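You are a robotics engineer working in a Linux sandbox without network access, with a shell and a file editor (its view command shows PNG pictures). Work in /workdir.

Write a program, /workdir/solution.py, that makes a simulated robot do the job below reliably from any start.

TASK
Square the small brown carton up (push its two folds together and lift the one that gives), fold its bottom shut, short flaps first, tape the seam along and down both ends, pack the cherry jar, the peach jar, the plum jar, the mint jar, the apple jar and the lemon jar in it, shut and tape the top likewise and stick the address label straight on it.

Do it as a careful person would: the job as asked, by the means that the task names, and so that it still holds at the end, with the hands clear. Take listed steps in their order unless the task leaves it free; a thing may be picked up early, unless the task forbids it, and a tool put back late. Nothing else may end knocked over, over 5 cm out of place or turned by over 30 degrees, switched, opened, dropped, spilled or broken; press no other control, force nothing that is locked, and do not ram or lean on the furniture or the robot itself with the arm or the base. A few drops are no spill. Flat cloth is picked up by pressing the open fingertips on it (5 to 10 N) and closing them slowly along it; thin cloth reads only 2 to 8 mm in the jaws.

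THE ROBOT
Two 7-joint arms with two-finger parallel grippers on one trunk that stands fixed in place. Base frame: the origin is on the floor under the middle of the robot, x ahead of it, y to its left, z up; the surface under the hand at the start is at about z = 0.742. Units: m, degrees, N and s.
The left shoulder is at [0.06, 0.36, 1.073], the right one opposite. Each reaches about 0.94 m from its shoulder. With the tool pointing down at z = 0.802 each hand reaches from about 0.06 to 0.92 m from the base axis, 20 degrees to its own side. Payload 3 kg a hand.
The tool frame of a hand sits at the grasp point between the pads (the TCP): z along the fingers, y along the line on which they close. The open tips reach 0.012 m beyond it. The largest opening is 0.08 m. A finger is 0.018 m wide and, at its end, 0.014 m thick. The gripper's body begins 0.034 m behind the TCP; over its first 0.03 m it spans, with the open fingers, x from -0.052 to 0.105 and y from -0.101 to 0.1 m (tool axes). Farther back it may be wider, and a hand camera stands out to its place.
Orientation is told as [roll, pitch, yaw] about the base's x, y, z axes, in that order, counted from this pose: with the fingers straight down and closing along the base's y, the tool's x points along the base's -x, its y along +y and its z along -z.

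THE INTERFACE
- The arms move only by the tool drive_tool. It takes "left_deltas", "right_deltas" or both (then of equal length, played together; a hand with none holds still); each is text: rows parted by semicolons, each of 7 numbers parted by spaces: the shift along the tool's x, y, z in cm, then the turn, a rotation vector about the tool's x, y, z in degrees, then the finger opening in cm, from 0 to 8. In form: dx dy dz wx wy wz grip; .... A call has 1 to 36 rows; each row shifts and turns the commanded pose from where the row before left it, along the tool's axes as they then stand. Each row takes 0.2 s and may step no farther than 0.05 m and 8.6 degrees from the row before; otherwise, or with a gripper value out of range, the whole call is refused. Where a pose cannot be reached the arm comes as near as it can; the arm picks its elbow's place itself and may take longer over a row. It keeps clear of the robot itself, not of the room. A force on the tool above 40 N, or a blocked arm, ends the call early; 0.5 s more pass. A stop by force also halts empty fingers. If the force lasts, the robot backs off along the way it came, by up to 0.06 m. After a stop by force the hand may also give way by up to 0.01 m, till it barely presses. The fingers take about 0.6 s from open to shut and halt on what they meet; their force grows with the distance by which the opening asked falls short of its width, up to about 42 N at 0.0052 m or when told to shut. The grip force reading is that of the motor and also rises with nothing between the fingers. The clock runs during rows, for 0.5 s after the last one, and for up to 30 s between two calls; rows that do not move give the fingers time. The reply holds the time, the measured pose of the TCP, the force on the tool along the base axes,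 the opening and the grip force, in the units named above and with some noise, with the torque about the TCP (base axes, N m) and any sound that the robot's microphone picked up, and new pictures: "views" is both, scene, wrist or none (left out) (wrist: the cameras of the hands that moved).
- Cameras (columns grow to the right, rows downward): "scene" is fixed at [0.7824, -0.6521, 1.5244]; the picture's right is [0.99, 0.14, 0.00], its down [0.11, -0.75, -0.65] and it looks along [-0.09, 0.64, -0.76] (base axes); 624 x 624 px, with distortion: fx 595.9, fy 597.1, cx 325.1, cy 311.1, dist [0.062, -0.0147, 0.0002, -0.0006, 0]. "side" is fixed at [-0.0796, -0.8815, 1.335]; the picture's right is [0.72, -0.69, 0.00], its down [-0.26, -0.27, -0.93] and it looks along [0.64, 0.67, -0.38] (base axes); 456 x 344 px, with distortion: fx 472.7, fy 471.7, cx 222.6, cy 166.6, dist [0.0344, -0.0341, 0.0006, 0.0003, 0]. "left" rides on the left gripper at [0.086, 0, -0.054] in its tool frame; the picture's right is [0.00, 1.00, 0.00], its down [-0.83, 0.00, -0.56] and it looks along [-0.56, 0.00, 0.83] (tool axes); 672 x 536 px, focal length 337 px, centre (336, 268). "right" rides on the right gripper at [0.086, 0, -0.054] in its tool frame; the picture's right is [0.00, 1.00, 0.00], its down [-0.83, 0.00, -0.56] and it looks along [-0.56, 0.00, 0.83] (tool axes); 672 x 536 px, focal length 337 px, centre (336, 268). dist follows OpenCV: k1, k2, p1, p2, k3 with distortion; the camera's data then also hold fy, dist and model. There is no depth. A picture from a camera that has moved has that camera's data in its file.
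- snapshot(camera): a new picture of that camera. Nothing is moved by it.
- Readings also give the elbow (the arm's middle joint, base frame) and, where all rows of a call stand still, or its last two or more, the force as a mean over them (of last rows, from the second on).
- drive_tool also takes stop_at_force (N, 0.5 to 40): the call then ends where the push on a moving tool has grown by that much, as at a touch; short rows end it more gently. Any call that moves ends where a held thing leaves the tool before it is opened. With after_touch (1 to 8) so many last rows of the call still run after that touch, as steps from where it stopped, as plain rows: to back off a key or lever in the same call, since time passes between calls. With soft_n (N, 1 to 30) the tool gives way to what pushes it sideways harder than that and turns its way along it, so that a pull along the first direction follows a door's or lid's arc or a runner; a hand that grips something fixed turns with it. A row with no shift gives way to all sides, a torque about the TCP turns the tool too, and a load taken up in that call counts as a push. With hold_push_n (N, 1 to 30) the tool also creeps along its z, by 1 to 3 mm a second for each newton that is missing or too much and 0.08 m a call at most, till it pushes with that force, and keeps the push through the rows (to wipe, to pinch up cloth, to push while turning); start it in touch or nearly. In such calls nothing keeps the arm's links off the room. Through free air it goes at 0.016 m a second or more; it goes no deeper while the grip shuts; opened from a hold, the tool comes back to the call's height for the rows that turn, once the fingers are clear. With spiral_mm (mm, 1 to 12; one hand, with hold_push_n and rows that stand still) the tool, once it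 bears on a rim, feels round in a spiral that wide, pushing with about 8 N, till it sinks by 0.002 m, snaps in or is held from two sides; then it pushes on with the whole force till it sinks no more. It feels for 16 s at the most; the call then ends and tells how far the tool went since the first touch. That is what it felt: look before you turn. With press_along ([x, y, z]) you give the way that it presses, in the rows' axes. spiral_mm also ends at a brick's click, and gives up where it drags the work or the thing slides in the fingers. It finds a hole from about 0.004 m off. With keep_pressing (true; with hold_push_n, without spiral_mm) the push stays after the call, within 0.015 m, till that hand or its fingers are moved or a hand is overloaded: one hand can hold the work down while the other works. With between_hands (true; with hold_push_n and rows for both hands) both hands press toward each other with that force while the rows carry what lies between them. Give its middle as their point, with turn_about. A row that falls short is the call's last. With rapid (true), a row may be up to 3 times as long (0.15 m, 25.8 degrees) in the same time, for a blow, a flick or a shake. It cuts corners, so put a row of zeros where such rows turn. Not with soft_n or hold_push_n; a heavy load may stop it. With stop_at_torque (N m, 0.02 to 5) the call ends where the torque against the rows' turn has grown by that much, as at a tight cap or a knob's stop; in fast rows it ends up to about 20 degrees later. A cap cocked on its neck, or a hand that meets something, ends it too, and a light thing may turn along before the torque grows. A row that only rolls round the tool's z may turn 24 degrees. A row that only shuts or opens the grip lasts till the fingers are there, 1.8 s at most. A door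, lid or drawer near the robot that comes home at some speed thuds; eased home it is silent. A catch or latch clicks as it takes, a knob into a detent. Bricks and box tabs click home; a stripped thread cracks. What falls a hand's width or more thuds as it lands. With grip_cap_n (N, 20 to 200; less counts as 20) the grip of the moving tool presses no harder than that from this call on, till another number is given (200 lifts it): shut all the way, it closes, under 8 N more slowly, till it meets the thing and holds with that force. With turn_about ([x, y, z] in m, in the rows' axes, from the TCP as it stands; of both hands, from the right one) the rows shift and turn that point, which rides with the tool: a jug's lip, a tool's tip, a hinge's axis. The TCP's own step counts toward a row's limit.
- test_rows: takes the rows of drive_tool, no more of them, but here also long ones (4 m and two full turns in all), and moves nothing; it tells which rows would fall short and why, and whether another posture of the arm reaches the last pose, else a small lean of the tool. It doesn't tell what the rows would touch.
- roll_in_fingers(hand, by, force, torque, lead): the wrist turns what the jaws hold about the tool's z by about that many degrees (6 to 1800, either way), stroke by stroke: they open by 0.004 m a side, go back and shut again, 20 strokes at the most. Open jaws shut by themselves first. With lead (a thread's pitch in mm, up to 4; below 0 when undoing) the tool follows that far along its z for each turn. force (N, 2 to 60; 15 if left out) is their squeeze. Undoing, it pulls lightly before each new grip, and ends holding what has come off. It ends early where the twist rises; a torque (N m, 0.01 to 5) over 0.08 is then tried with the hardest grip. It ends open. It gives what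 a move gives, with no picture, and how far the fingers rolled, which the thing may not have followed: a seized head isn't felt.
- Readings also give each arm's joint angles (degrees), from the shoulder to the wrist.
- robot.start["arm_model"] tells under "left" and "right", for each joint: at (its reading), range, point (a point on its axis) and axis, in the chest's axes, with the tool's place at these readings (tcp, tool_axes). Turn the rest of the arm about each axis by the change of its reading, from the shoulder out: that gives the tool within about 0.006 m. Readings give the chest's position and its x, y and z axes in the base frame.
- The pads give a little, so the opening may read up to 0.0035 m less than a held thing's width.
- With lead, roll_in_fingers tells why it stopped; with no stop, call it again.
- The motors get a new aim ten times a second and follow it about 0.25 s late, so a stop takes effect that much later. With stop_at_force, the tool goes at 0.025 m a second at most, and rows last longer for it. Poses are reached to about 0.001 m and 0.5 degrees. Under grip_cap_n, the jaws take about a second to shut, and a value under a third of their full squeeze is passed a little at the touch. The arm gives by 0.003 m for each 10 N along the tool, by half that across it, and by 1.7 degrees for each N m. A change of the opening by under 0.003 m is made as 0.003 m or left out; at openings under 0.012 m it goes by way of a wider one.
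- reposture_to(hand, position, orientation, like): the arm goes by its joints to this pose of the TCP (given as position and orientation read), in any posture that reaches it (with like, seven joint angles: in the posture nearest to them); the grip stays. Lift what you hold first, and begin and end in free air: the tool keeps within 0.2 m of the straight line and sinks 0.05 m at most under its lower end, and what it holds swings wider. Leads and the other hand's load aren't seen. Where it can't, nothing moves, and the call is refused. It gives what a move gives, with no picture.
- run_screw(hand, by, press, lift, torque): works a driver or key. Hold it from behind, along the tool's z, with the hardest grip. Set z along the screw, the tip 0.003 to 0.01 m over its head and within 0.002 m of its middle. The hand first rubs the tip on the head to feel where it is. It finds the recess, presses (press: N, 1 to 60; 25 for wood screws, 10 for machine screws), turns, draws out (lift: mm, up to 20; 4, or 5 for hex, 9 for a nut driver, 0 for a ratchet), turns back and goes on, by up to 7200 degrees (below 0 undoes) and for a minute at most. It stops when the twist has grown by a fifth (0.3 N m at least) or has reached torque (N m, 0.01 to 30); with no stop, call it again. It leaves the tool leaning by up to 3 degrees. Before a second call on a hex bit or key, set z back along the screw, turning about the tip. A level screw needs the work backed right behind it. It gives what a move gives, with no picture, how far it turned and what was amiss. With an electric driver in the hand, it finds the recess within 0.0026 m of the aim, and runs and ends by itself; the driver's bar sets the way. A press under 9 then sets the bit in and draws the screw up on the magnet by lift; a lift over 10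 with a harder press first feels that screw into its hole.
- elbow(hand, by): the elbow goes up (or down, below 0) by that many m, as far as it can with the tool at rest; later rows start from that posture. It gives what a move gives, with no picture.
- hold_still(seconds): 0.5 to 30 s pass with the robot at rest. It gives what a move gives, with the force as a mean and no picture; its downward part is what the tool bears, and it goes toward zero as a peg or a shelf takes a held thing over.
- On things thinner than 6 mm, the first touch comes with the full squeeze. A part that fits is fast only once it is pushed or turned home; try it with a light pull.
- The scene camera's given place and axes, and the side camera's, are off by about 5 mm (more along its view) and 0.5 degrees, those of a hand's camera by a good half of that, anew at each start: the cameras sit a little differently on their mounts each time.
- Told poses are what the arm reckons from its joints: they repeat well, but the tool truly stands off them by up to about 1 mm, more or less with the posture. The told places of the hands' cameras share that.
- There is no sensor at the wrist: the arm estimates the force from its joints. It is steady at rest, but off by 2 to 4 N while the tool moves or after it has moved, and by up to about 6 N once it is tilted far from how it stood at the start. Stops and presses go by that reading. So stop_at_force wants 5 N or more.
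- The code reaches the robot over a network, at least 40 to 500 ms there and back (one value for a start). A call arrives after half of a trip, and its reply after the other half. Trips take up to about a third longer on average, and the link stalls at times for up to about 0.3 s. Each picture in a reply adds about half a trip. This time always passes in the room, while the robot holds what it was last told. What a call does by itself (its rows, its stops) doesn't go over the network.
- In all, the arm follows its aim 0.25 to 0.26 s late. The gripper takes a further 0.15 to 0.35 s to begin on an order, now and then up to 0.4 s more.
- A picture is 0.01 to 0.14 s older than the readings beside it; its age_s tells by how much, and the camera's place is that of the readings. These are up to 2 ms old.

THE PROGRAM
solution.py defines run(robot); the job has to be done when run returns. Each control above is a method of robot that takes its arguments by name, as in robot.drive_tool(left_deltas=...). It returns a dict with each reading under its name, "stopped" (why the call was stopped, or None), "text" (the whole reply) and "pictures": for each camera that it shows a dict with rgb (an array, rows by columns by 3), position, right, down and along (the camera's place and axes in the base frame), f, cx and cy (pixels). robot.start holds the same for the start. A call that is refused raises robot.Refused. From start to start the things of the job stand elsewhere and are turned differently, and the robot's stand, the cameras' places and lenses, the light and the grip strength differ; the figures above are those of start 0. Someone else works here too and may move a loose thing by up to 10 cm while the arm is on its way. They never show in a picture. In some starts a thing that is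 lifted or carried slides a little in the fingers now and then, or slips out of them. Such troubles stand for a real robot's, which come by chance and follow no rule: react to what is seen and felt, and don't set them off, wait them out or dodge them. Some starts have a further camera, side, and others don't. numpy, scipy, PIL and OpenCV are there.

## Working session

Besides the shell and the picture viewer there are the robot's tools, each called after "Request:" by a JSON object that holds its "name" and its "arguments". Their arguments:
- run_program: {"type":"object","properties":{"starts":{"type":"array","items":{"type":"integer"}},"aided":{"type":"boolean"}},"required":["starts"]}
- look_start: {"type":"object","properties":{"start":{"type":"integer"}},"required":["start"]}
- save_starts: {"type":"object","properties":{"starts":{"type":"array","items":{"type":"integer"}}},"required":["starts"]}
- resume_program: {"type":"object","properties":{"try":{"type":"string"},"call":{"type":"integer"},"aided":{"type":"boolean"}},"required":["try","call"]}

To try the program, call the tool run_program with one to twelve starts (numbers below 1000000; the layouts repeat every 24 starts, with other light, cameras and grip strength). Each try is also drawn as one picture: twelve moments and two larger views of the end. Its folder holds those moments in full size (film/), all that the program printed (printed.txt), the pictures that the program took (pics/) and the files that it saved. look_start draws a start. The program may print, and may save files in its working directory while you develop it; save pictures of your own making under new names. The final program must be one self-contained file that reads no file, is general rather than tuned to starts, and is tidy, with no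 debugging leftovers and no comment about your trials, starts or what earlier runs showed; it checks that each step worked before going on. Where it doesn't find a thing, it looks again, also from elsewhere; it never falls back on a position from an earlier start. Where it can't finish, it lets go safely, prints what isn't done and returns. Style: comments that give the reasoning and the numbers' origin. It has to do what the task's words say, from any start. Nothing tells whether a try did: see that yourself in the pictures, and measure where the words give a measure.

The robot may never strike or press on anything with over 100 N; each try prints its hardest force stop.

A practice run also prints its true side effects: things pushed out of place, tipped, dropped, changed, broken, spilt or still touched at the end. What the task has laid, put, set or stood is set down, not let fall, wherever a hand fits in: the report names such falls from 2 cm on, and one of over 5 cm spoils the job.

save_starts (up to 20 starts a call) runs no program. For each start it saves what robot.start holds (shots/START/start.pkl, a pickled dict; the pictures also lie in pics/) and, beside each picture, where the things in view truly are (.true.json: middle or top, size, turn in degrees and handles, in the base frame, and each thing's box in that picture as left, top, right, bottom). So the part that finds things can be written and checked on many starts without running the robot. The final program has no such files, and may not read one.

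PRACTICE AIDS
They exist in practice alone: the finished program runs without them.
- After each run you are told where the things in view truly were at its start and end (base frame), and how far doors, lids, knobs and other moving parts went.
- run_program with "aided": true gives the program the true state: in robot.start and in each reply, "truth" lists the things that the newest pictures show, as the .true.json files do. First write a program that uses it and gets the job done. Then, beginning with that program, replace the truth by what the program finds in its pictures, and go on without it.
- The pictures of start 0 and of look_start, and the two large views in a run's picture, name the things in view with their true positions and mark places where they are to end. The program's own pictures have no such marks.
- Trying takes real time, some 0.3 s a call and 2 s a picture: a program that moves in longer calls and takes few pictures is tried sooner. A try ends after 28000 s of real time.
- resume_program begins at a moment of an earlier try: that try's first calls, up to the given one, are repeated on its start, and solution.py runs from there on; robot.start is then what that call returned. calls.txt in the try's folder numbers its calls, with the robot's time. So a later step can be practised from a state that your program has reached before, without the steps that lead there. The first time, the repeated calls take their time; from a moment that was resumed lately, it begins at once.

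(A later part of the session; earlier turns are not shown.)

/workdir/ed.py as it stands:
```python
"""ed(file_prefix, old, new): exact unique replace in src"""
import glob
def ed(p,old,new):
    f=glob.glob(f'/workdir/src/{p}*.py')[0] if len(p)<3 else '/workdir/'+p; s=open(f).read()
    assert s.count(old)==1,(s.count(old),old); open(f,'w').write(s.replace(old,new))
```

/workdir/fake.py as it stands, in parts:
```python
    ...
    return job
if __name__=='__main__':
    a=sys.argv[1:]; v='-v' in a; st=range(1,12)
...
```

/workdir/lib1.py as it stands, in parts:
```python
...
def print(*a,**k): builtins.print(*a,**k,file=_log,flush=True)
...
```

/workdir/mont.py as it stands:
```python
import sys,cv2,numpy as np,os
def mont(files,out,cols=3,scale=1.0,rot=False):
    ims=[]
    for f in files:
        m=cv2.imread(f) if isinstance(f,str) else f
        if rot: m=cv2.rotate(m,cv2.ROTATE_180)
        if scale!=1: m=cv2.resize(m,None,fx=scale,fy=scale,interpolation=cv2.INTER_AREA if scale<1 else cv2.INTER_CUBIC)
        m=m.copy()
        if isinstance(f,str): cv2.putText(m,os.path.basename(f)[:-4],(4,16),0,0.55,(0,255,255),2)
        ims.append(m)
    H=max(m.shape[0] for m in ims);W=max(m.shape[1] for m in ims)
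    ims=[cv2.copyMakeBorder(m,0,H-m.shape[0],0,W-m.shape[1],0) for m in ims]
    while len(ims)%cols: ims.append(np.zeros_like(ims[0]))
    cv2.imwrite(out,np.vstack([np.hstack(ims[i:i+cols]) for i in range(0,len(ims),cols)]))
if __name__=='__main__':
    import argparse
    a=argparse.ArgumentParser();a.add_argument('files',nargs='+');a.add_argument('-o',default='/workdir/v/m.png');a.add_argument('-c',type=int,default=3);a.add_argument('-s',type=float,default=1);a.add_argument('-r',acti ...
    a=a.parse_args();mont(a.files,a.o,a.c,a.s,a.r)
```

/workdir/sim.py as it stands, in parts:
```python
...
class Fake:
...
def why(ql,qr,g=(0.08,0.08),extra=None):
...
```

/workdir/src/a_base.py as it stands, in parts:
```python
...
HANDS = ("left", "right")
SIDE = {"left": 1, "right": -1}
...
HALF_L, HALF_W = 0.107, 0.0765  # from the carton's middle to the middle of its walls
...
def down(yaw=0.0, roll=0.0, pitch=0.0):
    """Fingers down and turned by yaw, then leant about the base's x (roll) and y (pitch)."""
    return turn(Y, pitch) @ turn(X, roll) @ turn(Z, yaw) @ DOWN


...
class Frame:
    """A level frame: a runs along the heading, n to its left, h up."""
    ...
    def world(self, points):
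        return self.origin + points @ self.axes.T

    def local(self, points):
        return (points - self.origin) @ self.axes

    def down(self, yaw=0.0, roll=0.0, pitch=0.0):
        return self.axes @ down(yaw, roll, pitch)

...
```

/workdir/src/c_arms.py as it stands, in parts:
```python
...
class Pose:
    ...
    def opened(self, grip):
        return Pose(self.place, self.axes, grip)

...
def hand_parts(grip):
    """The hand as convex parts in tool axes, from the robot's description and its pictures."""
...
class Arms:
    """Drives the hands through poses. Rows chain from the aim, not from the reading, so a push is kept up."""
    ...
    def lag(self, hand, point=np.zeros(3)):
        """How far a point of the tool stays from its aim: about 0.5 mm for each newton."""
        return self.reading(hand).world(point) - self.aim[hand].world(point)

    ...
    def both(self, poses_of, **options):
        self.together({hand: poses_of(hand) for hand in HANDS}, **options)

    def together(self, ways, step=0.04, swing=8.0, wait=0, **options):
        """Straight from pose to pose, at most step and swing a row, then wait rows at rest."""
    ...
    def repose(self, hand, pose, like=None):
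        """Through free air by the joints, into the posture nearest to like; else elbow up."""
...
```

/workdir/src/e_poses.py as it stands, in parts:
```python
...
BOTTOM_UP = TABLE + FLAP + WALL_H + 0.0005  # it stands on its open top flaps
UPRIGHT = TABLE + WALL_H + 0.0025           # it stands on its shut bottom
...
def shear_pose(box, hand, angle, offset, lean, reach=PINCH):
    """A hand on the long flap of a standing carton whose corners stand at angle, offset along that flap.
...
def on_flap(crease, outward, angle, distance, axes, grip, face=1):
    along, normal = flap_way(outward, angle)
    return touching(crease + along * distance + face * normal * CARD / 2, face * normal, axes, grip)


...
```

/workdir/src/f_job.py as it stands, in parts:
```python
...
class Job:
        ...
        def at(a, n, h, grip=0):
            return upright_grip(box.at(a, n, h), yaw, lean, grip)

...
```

```bash
cd /workdir; cat > t2.py <<'E'
from vdev import *
import sim,kin,itertools
def trial(z,cx,cy,psi,off,lr,lp,rr,rp,ly=0,ry=0,d=0.047,deep=112,pr=False):
    r=sim.Fake(wall=0.535,q={'left':[4,-15,0,135,0,60,5],'right':[-20,-14,0,134,0,60,10]}); r.verbose=False
    M={}
    def say(m,tag):
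        for k in m: M[k]=min(M.get(k,9),m[k])
        if 'FAIL' in tag: M['fail']=1
    A=Arms(r); box=Frame(cx,cy,psi,z); r.say=lambda *a:0
    def cp(hand,angle):
        side=SIDE[hand]
        axes=box.down(-180+ly,-np.interp(angle,[0,80],[18,lr]),np.interp(angle,[0,80],[0,lp])) if hand=='left' else box.down(ry,np.interp(angle,[0,80],[10,rr]),np.interp(angle,[0,70],[-10,rp]))
        crease=box.at(side*HALF_L,side*np.interp(angle,[50,95],[0,off]),-0.0035)
        return on_flap(crease,side*box.along,angle,np.interp(angle,[-20,20,100],[0.063,0.055,d]),axes,0)
    A.repose('right',cp('right',-24)+.1*Z,(0,0,35,135,15,30,-6)); A.repose('left',cp('left',-24)+.1*Z,(-5,30,30,90,-5,50,-130))
    r.say=say
    A.both(lambda h:[cp(h,a) for a in (-24,0,30,60,80,95,deep)])
    # body clearance over the wall tops
    low={}
    for h in HANDS:
        P=box.local(cp(h,deep).world(np.vstack(hand_parts(0)[2:]))); k=(abs(P[:,0])<.11)&(abs(P[:,1])>.07)|(abs(P[:,0])>.1)&(abs(P[:,0])<.112); low[h]=P[k,2].min()
    print('off',off,'l',lr,lp,ly,'r',rr,rp,ry,'d',d,*['%s %d'%(k,M[k]*1000) for k in('arms','wall','llim','rlim','lq4','rq6')],M.get('fail',''),'low %d %d'%(low['left']*1e3,low['right']*1e3),np.round(r.q['left']).astype(int),np.round(r.q['right']).astype(int))
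    return r
if __name__=='__main__':
  for z in (BOTTOM_UP,UPRIGHT):
    for a in [(0.022,12,0,8,-20),(0,12,0,8,-20),(0,12,8,8,-20),(0,12,15,8,-20),(0,8,15,8,-20),(0,8,20,6,-20),(0,8,15,6,-26),(0,4,20,4,-26)]:
        r=trial(z,.614,.02,20,*a)
    sim.why(r.q['left'],r.q['right'],(0,0)); print()
E
python3 t2.py
```

```text
off 0.022 l 12 0 0 r 8 -20 0 d 0.047 arms 29 wall 93 llim 60 rlim 36 lq4 84 rq6 11  low 7 6 [   0   33   28  106  -10   37 -129] [  8  21  24 129 -16  12  23]
off 0 l 12 0 0 r 8 -20 0 d 0.047 arms 3 wall 93 llim 60 rlim 36 lq4 84 rq6 12  low 7 6 [   2   35   28  102  -11   38 -127] [ 11  21  23 127 -19  12  27]
off 0 l 12 8 0 r 8 -20 0 d 0.047 arms 22 wall 93 llim 60 rlim 36 lq4 84 rq6 12  low 4 6 [  -1   38   31   97   -6   47 -131] [ 11  21  23 127 -19  12  27]
off 0 l 12 15 0 r 8 -20 0 d 0.047 arms 35 wall 93 llim 57 rlim 36 lq4 84 rq6 12  low 2 6 [  -2   41   32   91   -2   55 -133] [ 11  21  23 127 -19  12  27]
off 0 l 8 15 0 r 8 -20 0 d 0.047 arms 35 wall 93 llim 56 rlim 36 lq4 84 rq6 12  low 8 6 [   0   42   31   88   -5   59 -132] [ 11  21  23 127 -19  12  27]
off 0 l 8 20 0 r 6 -20 0 d 0.047 arms 40 wall 93 llim 53 rlim 36 lq4 82 rq6 13  low 6 10 [  -1   45   32   84   -2   65 -133] [ 13  21  21 127 -23  14  32]
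off 0 l 8 15 0 r 6 -26 0 d 0.047 arms 42 wall 93 llim 56 rlim 36 lq4 84 rq6 5  low 8 7 [   0   42   31   88   -5   59 -132] [ 20  20  12 129 -33   5  41]
off 0 l 4 20 0 r 4 -26 0 d 0.047 arms 48 wall 93 llim 52 rlim 36 lq4 79 rq6 6  low 13 9 [   2   46   30   80   -5   69 -132] [ 21  20  11 128 -38   7  47]
link-link 78 (np.int64(24), np.int64(28)); left hand [-0.052  0.008 -0.049] -link 27 105; right hand [-0.045  0.006 -0.176] -link 24 80; hands 53 [-0.052  0.016 -0.04 ] [-0.052 -0.016 -0.04 ]

off 0.022 l 12 0 0 r 8 -20 0 d 0.047 arms 30 wall 93 llim 54 rlim 34 lq4 88 rq6 3  low 7 6 [   3   40   24  105  -13   30 -128] [ 18  30  13 127 -19   3  26]
off 0 l 12 0 0 r 8 -20 0 d 0.047 arms 4 wall 93 llim 54 rlim 34 lq4 88 rq6 3  low 7 6 [   5   42   24  101  -14   31 -127] [ 22  30  11 126 -20   4  29]
off 0 l 12 8 0 r 8 -20 0 d 0.047 arms 22 wall 93 llim 53 rlim 34 lq4 88 rq6 3  low 4 6 [   1   45   28   96   -8   40 -131] [ 22  30  11 126 -20   4  29]
off 0 l 12 15 0 r 8 -20 0 d 0.047 arms 35 wall 93 llim 50 rlim 34 lq4 88 rq6 3  low 2 6 [  -1   49   30   91   -5   48 -134] [ 22  30  11 126 -20   4  29]
off 0 l 8 15 0 r 8 -20 0 d 0.047 arms 35 wall 93 llim 49 rlim 34 lq4 87 rq6 3  low 8 6 [   2   49   29   88   -6   53 -132] [ 22  30  11 126 -20   4  29]
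off 0 l 8 20 0 r 6 -20 0 d 0.047 arms 40 wall 93 llim 47 rlim 34 lq4 83 rq6 4  low 6 10 [   1   52   30   84   -4   58 -134] [ 25  30   8 125 -23   5  33]
off 0 l 8 15 0 r 6 -26 0 d 0.047 arms 42 wall 93 llim 49 rlim 27 lq4 87 rq6 -5  low 8 7 [   2   49   29   88   -6   53 -132] [ 36  30  -4 128 -27  -5  39]
off 0 l 4 20 0 r 4 -26 0 d 0.047 arms 47 wall 93 llim 46 rlim 29 lq4 80 rq6 -3  low 13 9 [   3   53   28   80   -6   63 -133] [ 40  30  -8 127 -31  -4  44]
link-link 78 (np.int64(24), np.int64(28)); left hand [-0.052  0.008 -0.049] -link 27 105; right hand [-0.045  0.006 -0.176] -link 24 80; hands 53 [-0.052  0.016 -0.04 ] [-0.052 -0.016 -0.04 ]
```

```bash
cd /workdir; python3 - <<'E'
from ed import ed
ed('e','''    side = SIDE[hand]
    if hand == "left":
        axes = box.down(-180, -np.interp(angle, [0, 80], [18, 12]))
    else:
        axes = box.down(0, np.interp(angle, [0, 80], [10, 8]), np.interp(angle, [0, 70], [-10, -20]))
    # As the hands come together each keeps to its own side. The short flaps' creases lie a card lower.
    crease = box.at(side * HALF_L, side * np.interp(angle, [50, 95], [0, 0.022]), -0.0035)
''','''    side = SIDE[hand]
    # Off the middle the pushes would skew the carton, so the hands make room for each other by leaning apart.
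    if hand == "left":
        axes = box.down(-180, np.interp(angle, [0, 80], [-18, -8]), np.interp(angle, [0, 70], [0, 17]))
    else:
        axes = box.down(0, np.interp(angle, [0, 80], [10, 8]), np.interp(angle, [0, 70], [-10, -15]))
    crease = box.at(side * HALF_L, 0, -0.0035)  # a card lower than the long flaps' creases
''')
ed('f','''        def shear(angles, lean=22, hands=HANDS, **options):
            arms.together({hand: [shear_pose(box, hand, each, offset, lean, reach) for each in angles] for hand in hands},
                          **options)
''','''        offsets = {"left": offset, "right": -0.02}  # away from the sharp corner, where a finger would not fit in

        def shear(angles, lean=22, hands=HANDS, **options):
            arms.together({hand: [shear_pose(box, hand, each, offsets[hand], lean, reach) for each in angles]
                           for hand in hands}, **options)
''')
ed('f','''        pinch = shear_pose(box, "right", angle, offset, 14, reach).opened(8)
''','''        pinch = shear_pose(box, "right", angle, offsets["right"], 14, reach).opened(5)
''')
ed('f','''        # The creases yield at a steady force till the corners stop at 135 degrees; there the lag grows.
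        shear(np.linspace(angle, 122, 20))
        lags = []
        for each in range(125, 156, 3):
            shear([each], wait=2)
            lags.append((arms.lag("left") - arms.lag("right")) @ box.along)
            if each > 135 and lags[-1] > lags[0] + 0.005:
                break
        shear([each], wait=20)  # the set grows for some seconds
''','''        # The corners stop at 135 degrees; then the flaps begin to twist the fingers open.
        shear(np.linspace(angle, 128, 20), wait=1)
        pinched = sum(map(arms.opening, HANDS))
        for each in range(137, 153, 3):
            shear([each], wait=2)
            if sum(map(arms.opening, HANDS)) > pinched + 0.001:
                break
        shear([each], wait=25)  # the set grows for some seconds
''')
E
python3 fake.py 0 7 s4 2>&1 | cut -c1-200 | grep -v "parked\|grip\|LAYOUT"; ./mk 11 054_start2 2
```

```text
  stand_bottom_up:1100 r arms -1 r[25,20,3,107,16,68,-2]
  stand_bottom_up:1101 r arms 7 r[24,20,2,107,16,68,-3]
  pinch_flap:1118 r arms 7 r[24,20,2,107,16,68,-3]
  stand_bottom_up:1104 lr arms 7 l[43,3,-12,135,41,42,17] r[20,40,3,76,20,80,-8]
  stand_bottom_up:1100 r arms 1 r[25,21,3,106,16,68,-1]
  stand_bottom_up:1104 lr arms 7 l[35,2,-6,136,40,43,16] r[20,40,3,75,20,80,-7]
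resume call 56
```

Request:
{"name": "resume_program", "arguments": {"try": "054_start2", "call": 56, "aided": true}}

```text
start 2: the program ran to its end; ended at 842 s after 348 calls; force stops 0; side effects: none; picture: runs/056_start2/film.png
truly, at the start (base frame, m): small brown carton middle [0.644, 0.107, 0.744], turned -89.0 degrees; cherry jar middle [0.597, 0.315, 0.77], turned 15.0 degrees; small brown carton inside top [0.604, 0.107, 0.82], turned -89.0 degrees; peach jar middle [0.686, 0.281, 0.77], turned -89.0 degrees; plum jar middle [0.786, 0.284, 0.77], turned -80.0 degrees; mint jar middle [0.66, -0.287, 0.77], turned -102.0 degrees; apple jar middle [0.563, -0.226, 0.77], turned 66.0 degrees; lemon jar middle [0.804, -0.218, 0.77], turned -120.0 degrees; address label middle [0.769, -0.336, 0.817], turned -98.0 degrees; small brown carton left bottom flap middle [0.563, 0.136, 0.75], turned to 0.0 degrees (shut 90.0, open 0.0); small brown carton front bottom flap middle [0.56, 0.106, 0.744], turned to 0.0 degrees (shut 90.0, open 0.0); small brown carton left wall middle [0.643, 0.137, 0.75], turned to 2.0 degrees (shut 90.0, open 0.0); small brown carton left top flap middle [0.723, 0.139, 0.75], turned to 0.0 degrees (shut 90.0, open 0.0); small brown carton front top flap middle [0.728, 0.109, 0.744], turned to 0.0 degrees (shut 90.0, open 0.0); small brown carton back bottom flap middle [0.563, -0.044, 0.753], turned to 0.0 degrees (shut 90.0, open 0.0); label feeder middle [0.795, -0.34, 0.779], turned -98.0 degrees
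truly, at the end (base frame, m): small brown carton middle [0.678, -0.043, 0.789], turned -174.0 degrees; cherry jar middle [0.676, 0.009, 0.773], turned -61.0 degrees; peach jar middle [0.669, 0.063, 0.773], turned -125.0 degrees; plum jar middle [0.716, 0.091, 0.777], turned -72.0 degrees; mint jar middle [0.722, 0.028, 0.777], turned -102.0 degrees; apple jar middle [0.629, -0.019, 0.777], turned -116.0 degrees; lemon jar middle [0.62, 0.045, 0.777], turned 33.0 degrees; address label middle [0.675, 0.0, 0.837], turned -84.0 degrees; label feeder middle [0.795, -0.34, 0.779], turned -98.0 degrees; small brown carton back top flap middle [0.667, 0.072, 0.835], turned to 90.2 degrees (shut 90.0, open 0.0); small brown carton back wall middle [0.663, 0.11, 0.789], turned to 89.7 degrees (shut 90.0, open 0.0); small brown carton right top flap middle [0.602, 0.026, 0.831], turned to 89.9 degrees (shut 90.0, open 0.0); red tape gun middle [0.81, 0.433, 0.771], turned 1.0 degrees; small brown carton right wall middle [0.564, 0.022, 0.789], turned to 90.3 degrees (shut 90.0, open 0.0)
truly, parts that move: small brown carton left bottom flap turns from 90 (shut) to 0 (open) degrees: 0 at the start, 0 to 109.6 on the way, 89.7 at the end; small brown carton front bottom flap turns from 90 (shut) to 0 (open) degrees: 0 at the start, -149.2 to 90.3 on the way, 90 at the end; small brown carton left wall turns from 90 (shut) to 0 (open) degrees: 2 at the start, 2 to 135 on the way, 90.3 at the end; small brown carton left top flap turns from 90 (shut) to 0 (open) degrees: 0 at the start, -1.3 to 101.8 on the way, 89.9 at the end; small brown carton front top flap turns from 90 (shut) to 0 (open) degrees: 0 at the start, -148.1 to 90.3 on the way, 90.2 at the end; small brown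 carton back bottom flap turns from 90 (shut) to 0 (open) degrees: 0 at the start, -147.9 to 90.3 on the way, 90 at the end; small brown carton back wall turns from 90 (shut) to 0 (open) degrees: 153.1 at the start, 45 to 170.7 on the way, 89.7 at the end; small brown carton right wall turns from 90 (shut) to 0 (open) degrees: 26.9 at the start, 9.3 to 135 on the way, 90.3 at the end
```

View /workdir/runs/056_start2/film.png

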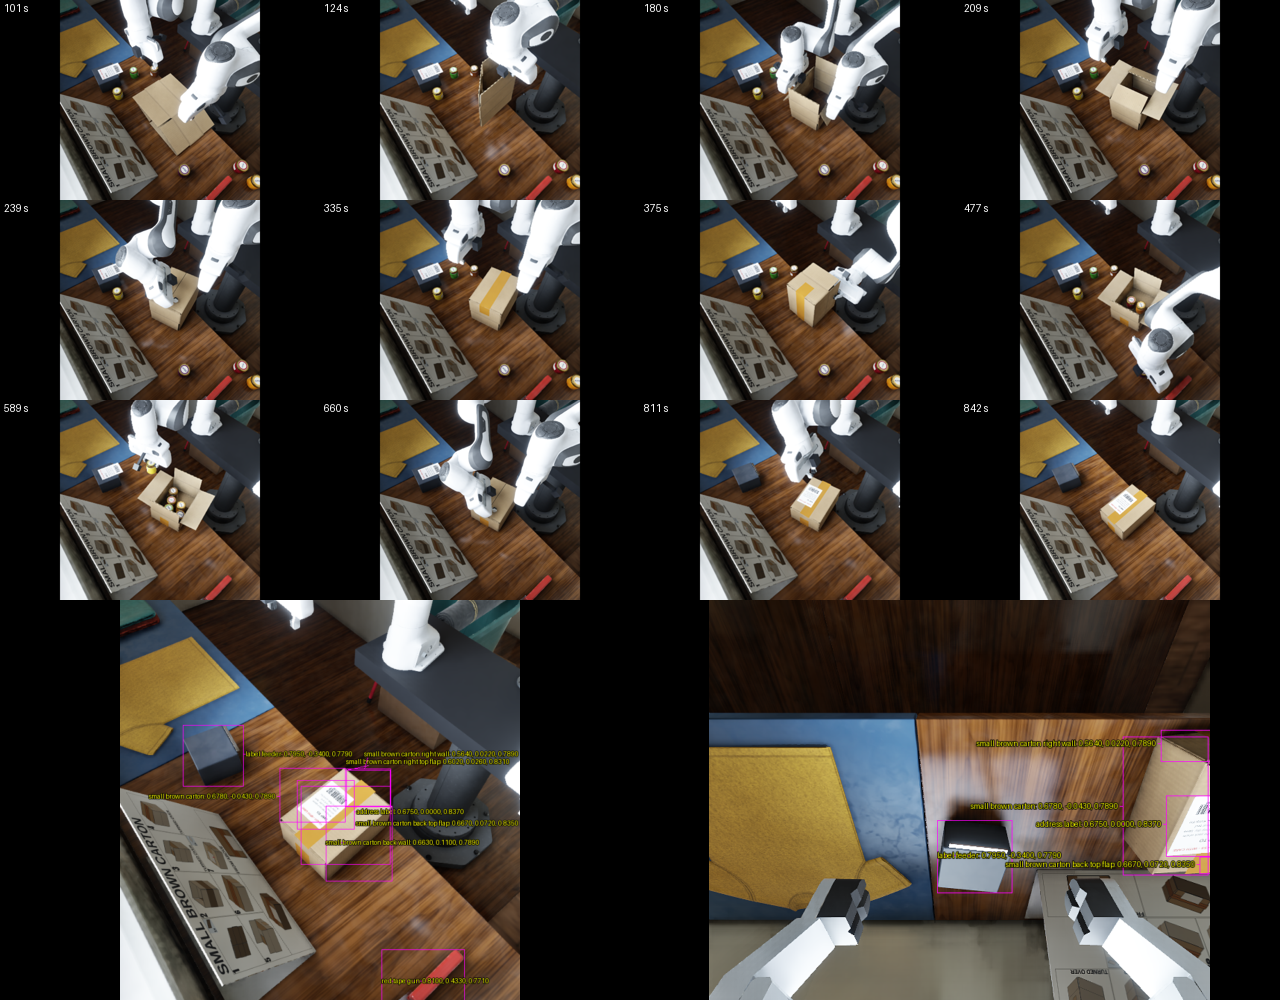

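```bash
cd /workdir; grep -E "==|LOC|TRUTH" runs/056_start2/log.txt | cut -c1-150 | sed -E 's/0\.([0-9]{3})/.\1/g' | awk '!(/^    TRUTH/ && 0)' | uniq; Q=1 ./C 056_start2 "STEP 2" "/STEP 3/" | sed -n '12,24p'
```

```text
== STEP 2 stand it bottom up (call 56, t 99)
    TRUTH box .6110 .0185 .8630 psi 18.3 age 0 ctn [.636, -.055, .863] y18.0 t90 lebo 0 frbo -10 lewa 90 frto 1 babo -10 riwa 90 bawa 90 ribo 0
== STEP 3 spread the long bottom flaps (call 80, t 166)
  LOC find_box:885 top_outline .6093 .0175 19.7 [-83.9 -83.1   1.5] share 0.71
      TRUTH box .6105 .0180 .8630 psi 19.7 age 0 ctn [.636, -.055, .863] y20.0 t90 lebo 0 frbo -83 lewa 89 babo -82 riwa 89 bawa 91 ribo 0
    TRUTH box .6105 .0180 .8630 psi 19.7 age 0 ctn [.636, -.055, .863] y20.0 t90 lebo 0 frbo -83 lewa 89 babo -82 riwa 89 bawa 91 ribo 0
== STEP 4 fold the bottom shut (call 90, t 184)
  LOC find_box:885 top_outline .6072 .0180 22.1 [-79.3 -82.6  -1.9] share 0.74
      TRUTH box .6090 .0180 .8630 psi 22.0 age 0 ctn [.639, -.053, .863] y22.0 t90 lebo 62 frbo -83 lewa 91 babo -82 riwa 91 bawa 89 ribo 60
  LOC find_box:885 top_outline .6143 .0180 22.9 [88.8 78.5 -1.7] share 0.98
      TRUTH box .6125 .0175 .8630 psi 22.8 age 0 ctn [.643, -.053, .863] y23.0 t90 lebo 90 frbo 90 lewa 90 babo 90 riwa 90 bawa 90 ribo 90
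    TRUTH box .6125 .0175 .8630 psi 22.8 age 0 ctn [.643, -.053, .863] y23.0 t90 lebo 90 frbo 90 lewa 90 babo 90 riwa 90 bawa 90 ribo 90
== STEP 5 tape the bottom (call 112, t 238)
  LOC take_gun:1181 gun_outline .7139 .4154 1.4 [.012] share 0.87
  LOC find_box:885 top_outline .6129 .0186 23.4 [86.4 83.4 -0.1] share 0.74
      TRUTH box .6135 .0190 .8630 psi 23.1 age 0 ctn [.644, -.052, .863] y23.0 t90 lebo 90 frbo 90 lewa 90 babo 90 riwa 90 bawa 90 ribo 90
    TRUTH box .6135 .0190 .8630 psi 23.1 age 0 ctn [.644, -.052, .863] y23.0 t90 lebo 90 frbo 90 lewa 90 babo 90 riwa 90 bawa 90 ribo 90
== STEP 6 turn the carton over (call 161, t 334)
    TRUTH box .6125 .0205 .7890 psi 20.0 age 0 ctn [.638, -.052, .789] y-160.0 t90 lebo 90 lewa 90 leto -1 frto 1 babo 90 rito 1 riwa 90 bato 0 
== STEP 7 spread the long top flaps (call 180, t 384)
  LOC find_box:885 top_outline .6109 .0226 20.2 [-80.8 -81.8   1.4] share 0.79
      TRUTH box .6120 .0215 .7890 psi 20.6 age 8 ctn [.638, -.051, .789] y-160.0 t90 lewa 90 leto -1 frto -82 babo 90 rito 1 bato -83 bawa 90
    TRUTH box .6120 .0215 .7890 psi 20.6 age 9 ctn [.638, -.051, .789] y-160.0 t90 lewa 90 leto -1 frto -82 babo 90 rito 1 bato -83 bawa 90
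== STEP 8 pack the jars (call 190, t 403)
  LOC find_box:885 top_outline .6102 .0230 20.3 [-81.  -81.8   1.4] share 0.75
      TRUTH box .6120 .0215 .7890 psi 20.6 age 5 ctn [.638, -0.05, .789] y-159.0 t90 frbo 90 leto -1 frto -82 rito 1 riwa 90 bato -84 bawa 90
    TRUTH box .6120 .0215 .7890 psi 20.6 age 6 ctn [.638, -0.05, .789] y-159.0 t90 frbo 90 leto -1 frto -82 rito 1 riwa 90 bato -84 bawa 90
== STEP 9 fold the top shut (call 297, t 607)
  LOC find_box:885 top_outline .6105 .0232 20.3 [-80.9 -81.8   1.5] share 0.77
      TRUTH box .6120 .0215 .7890 psi 20.6 age 0 ctn [.638, -0.05, .789] y-159.0 t90 frbo 90 lewa 90 leto 57 frto -82 rito 58 riwa 90 bato -83 ba
  LOC find_box:885 top_outline .6043 .0189 20.8 [90.6 90.   5.5] share 1.00
      TRUTH box .6120 .0220 .7890 psi 20.8 age 4 ctn [.639, -0.05, .789] y-159.0 t90 lebo 90 lewa 90 leto 90 frto 90 babo 90 rito 90 bato 90 bawa
    TRUTH box .6120 .0220 .7890 psi 20.8 age 5 ctn [.639, -0.05, .789] y-159.0 t90 lebo 90 lewa 90 leto 90 frto 90 babo 90 rito 90 bato 90 bawa 9
== STEP 10 tape the top (call 319, t 659)
  LOC take_gun:1181 gun_outline .7138 .4131 1.6 [.011] share 0.81
  LOC find_box:885 top_outline .6113 .0230 21.2 [83.8 81.   0.4] share 0.97
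      TRUTH box .6125 .0220 .7890 psi 20.9 age 5 ctn [0.64, -0.05, .789] y-159.0 t90 frbo 90 leto 90 frto 90 babo 90 rito 90 riwa 90 bato 90 bawa 
    TRUTH box .6125 .0220 .7890 psi 20.9 age 6 ctn [0.64, -0.05, .789] y-159.0 t90 frbo 90 leto 90 frto 90 babo 90 rito 90 riwa 90 bato 90 bawa 90
== STEP 11 stick the label on (call 373, t 764)
  LOC take_label:1357 label_outline .7681 -.3348 -8.5 [] share 0.97
  LOC stick_label:1404 label_outline .6742 .0022 6.5 [] share 1.00
== TROUBLE the label does not lie straight ['stick_label:1408']
    TRUTH box .6700 .0330 .7890 psi 5.9 age 2 ctn [.678, -.043, .789] y-174.0 t90 frbo 90 lewa 90 leto 90 frto 90 rito 90 riwa 90 bato 90 bawa 9
67 :1099 RP |r .565,-.084,1.046 lag 0.5,-0.8,-0.0 g79.9 
68 :1100  |r .554,-.054,.966 lag -0.1,1.1,-0.0 g49.9 
69 :1101  |r .558,-.064,.966 lag -1.1,1.6,-0.2 g49.9 
70 :1118  |r .558,-.066,.966 lag -1.1,0.0,-0.7 g3.6 
71 :1104  |l .480,.059,.966 lag 4.0,0.5,1.9 g3.4 |r .661,-.044,.963 lag -4.4,3.8,-1.2 g3.4 
72 :1107  |l .475,.050,.966 lag 4.9,2.3,2.6 g3.6 |r .666,-.035,.962 lag -5.6,3.1,-2.2 g3.6 
73 :1107  |l .474,.046,.967 lag 5.5,2.3,3.0 g3.8 |r .667,-.031,.961 lag -5.3,2.5,-2.6 g4.3 
74 :1110  |l .474,.046,.967 lag 5.4,2.2,3.0 g3.8 |r .667,-.031,.961 lag -5.3,2.6,-2.6 g4.3 
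75 :1111  |l .516,.090,.965 lag -0.4,-0.9,1.6 g3.4 |r .624,-.078,.963 lag -0.8,2.2,-0.3 g3.4 
76 :1112  |l .518,.087,.966 lag -0.1,0.1,1.3 g3.4 |r .623,-.075,.965 lag -0.6,1.7,0.0 g3.4 
77 :1114  |r .623,-.075,.965 lag -0.3,1.7,-0.1 g40.3 
78 :1114  |l .518,.087,.966 lag 0.0,0.7,0.9 g40.3 
79 :1115  |l .505,.125,1.036 lag 0.8,1.0,1.0 g40.3 |r .636,-.113,1.036 lag -1.1,1.1,0.5 g40.3 
```

```bash
cd /workdir; ls; wc src/*
```

```text
C
L
__pycache__
crop.py
devtail.py
ed.py
fake.py
kin.py
lg
lib0.py
lib1.py
lib2.py
log.txt
mk
mont.py
pics
rp
runs
shots
sim.py
solution.py
src
start0
t1.py
t2.py
tr.py
v
vdev.py
vt.py
   98   403  2821 src/a_base.py
  319  2169 15948 src/b_see.py
  171   991  8523 src/c_arms.py
   82   570  4409 src/d_room.py
  107   903  5706 src/e_poses.py
  663  4392 36709 src/f_job.py
 1440  9428 74116 total
```

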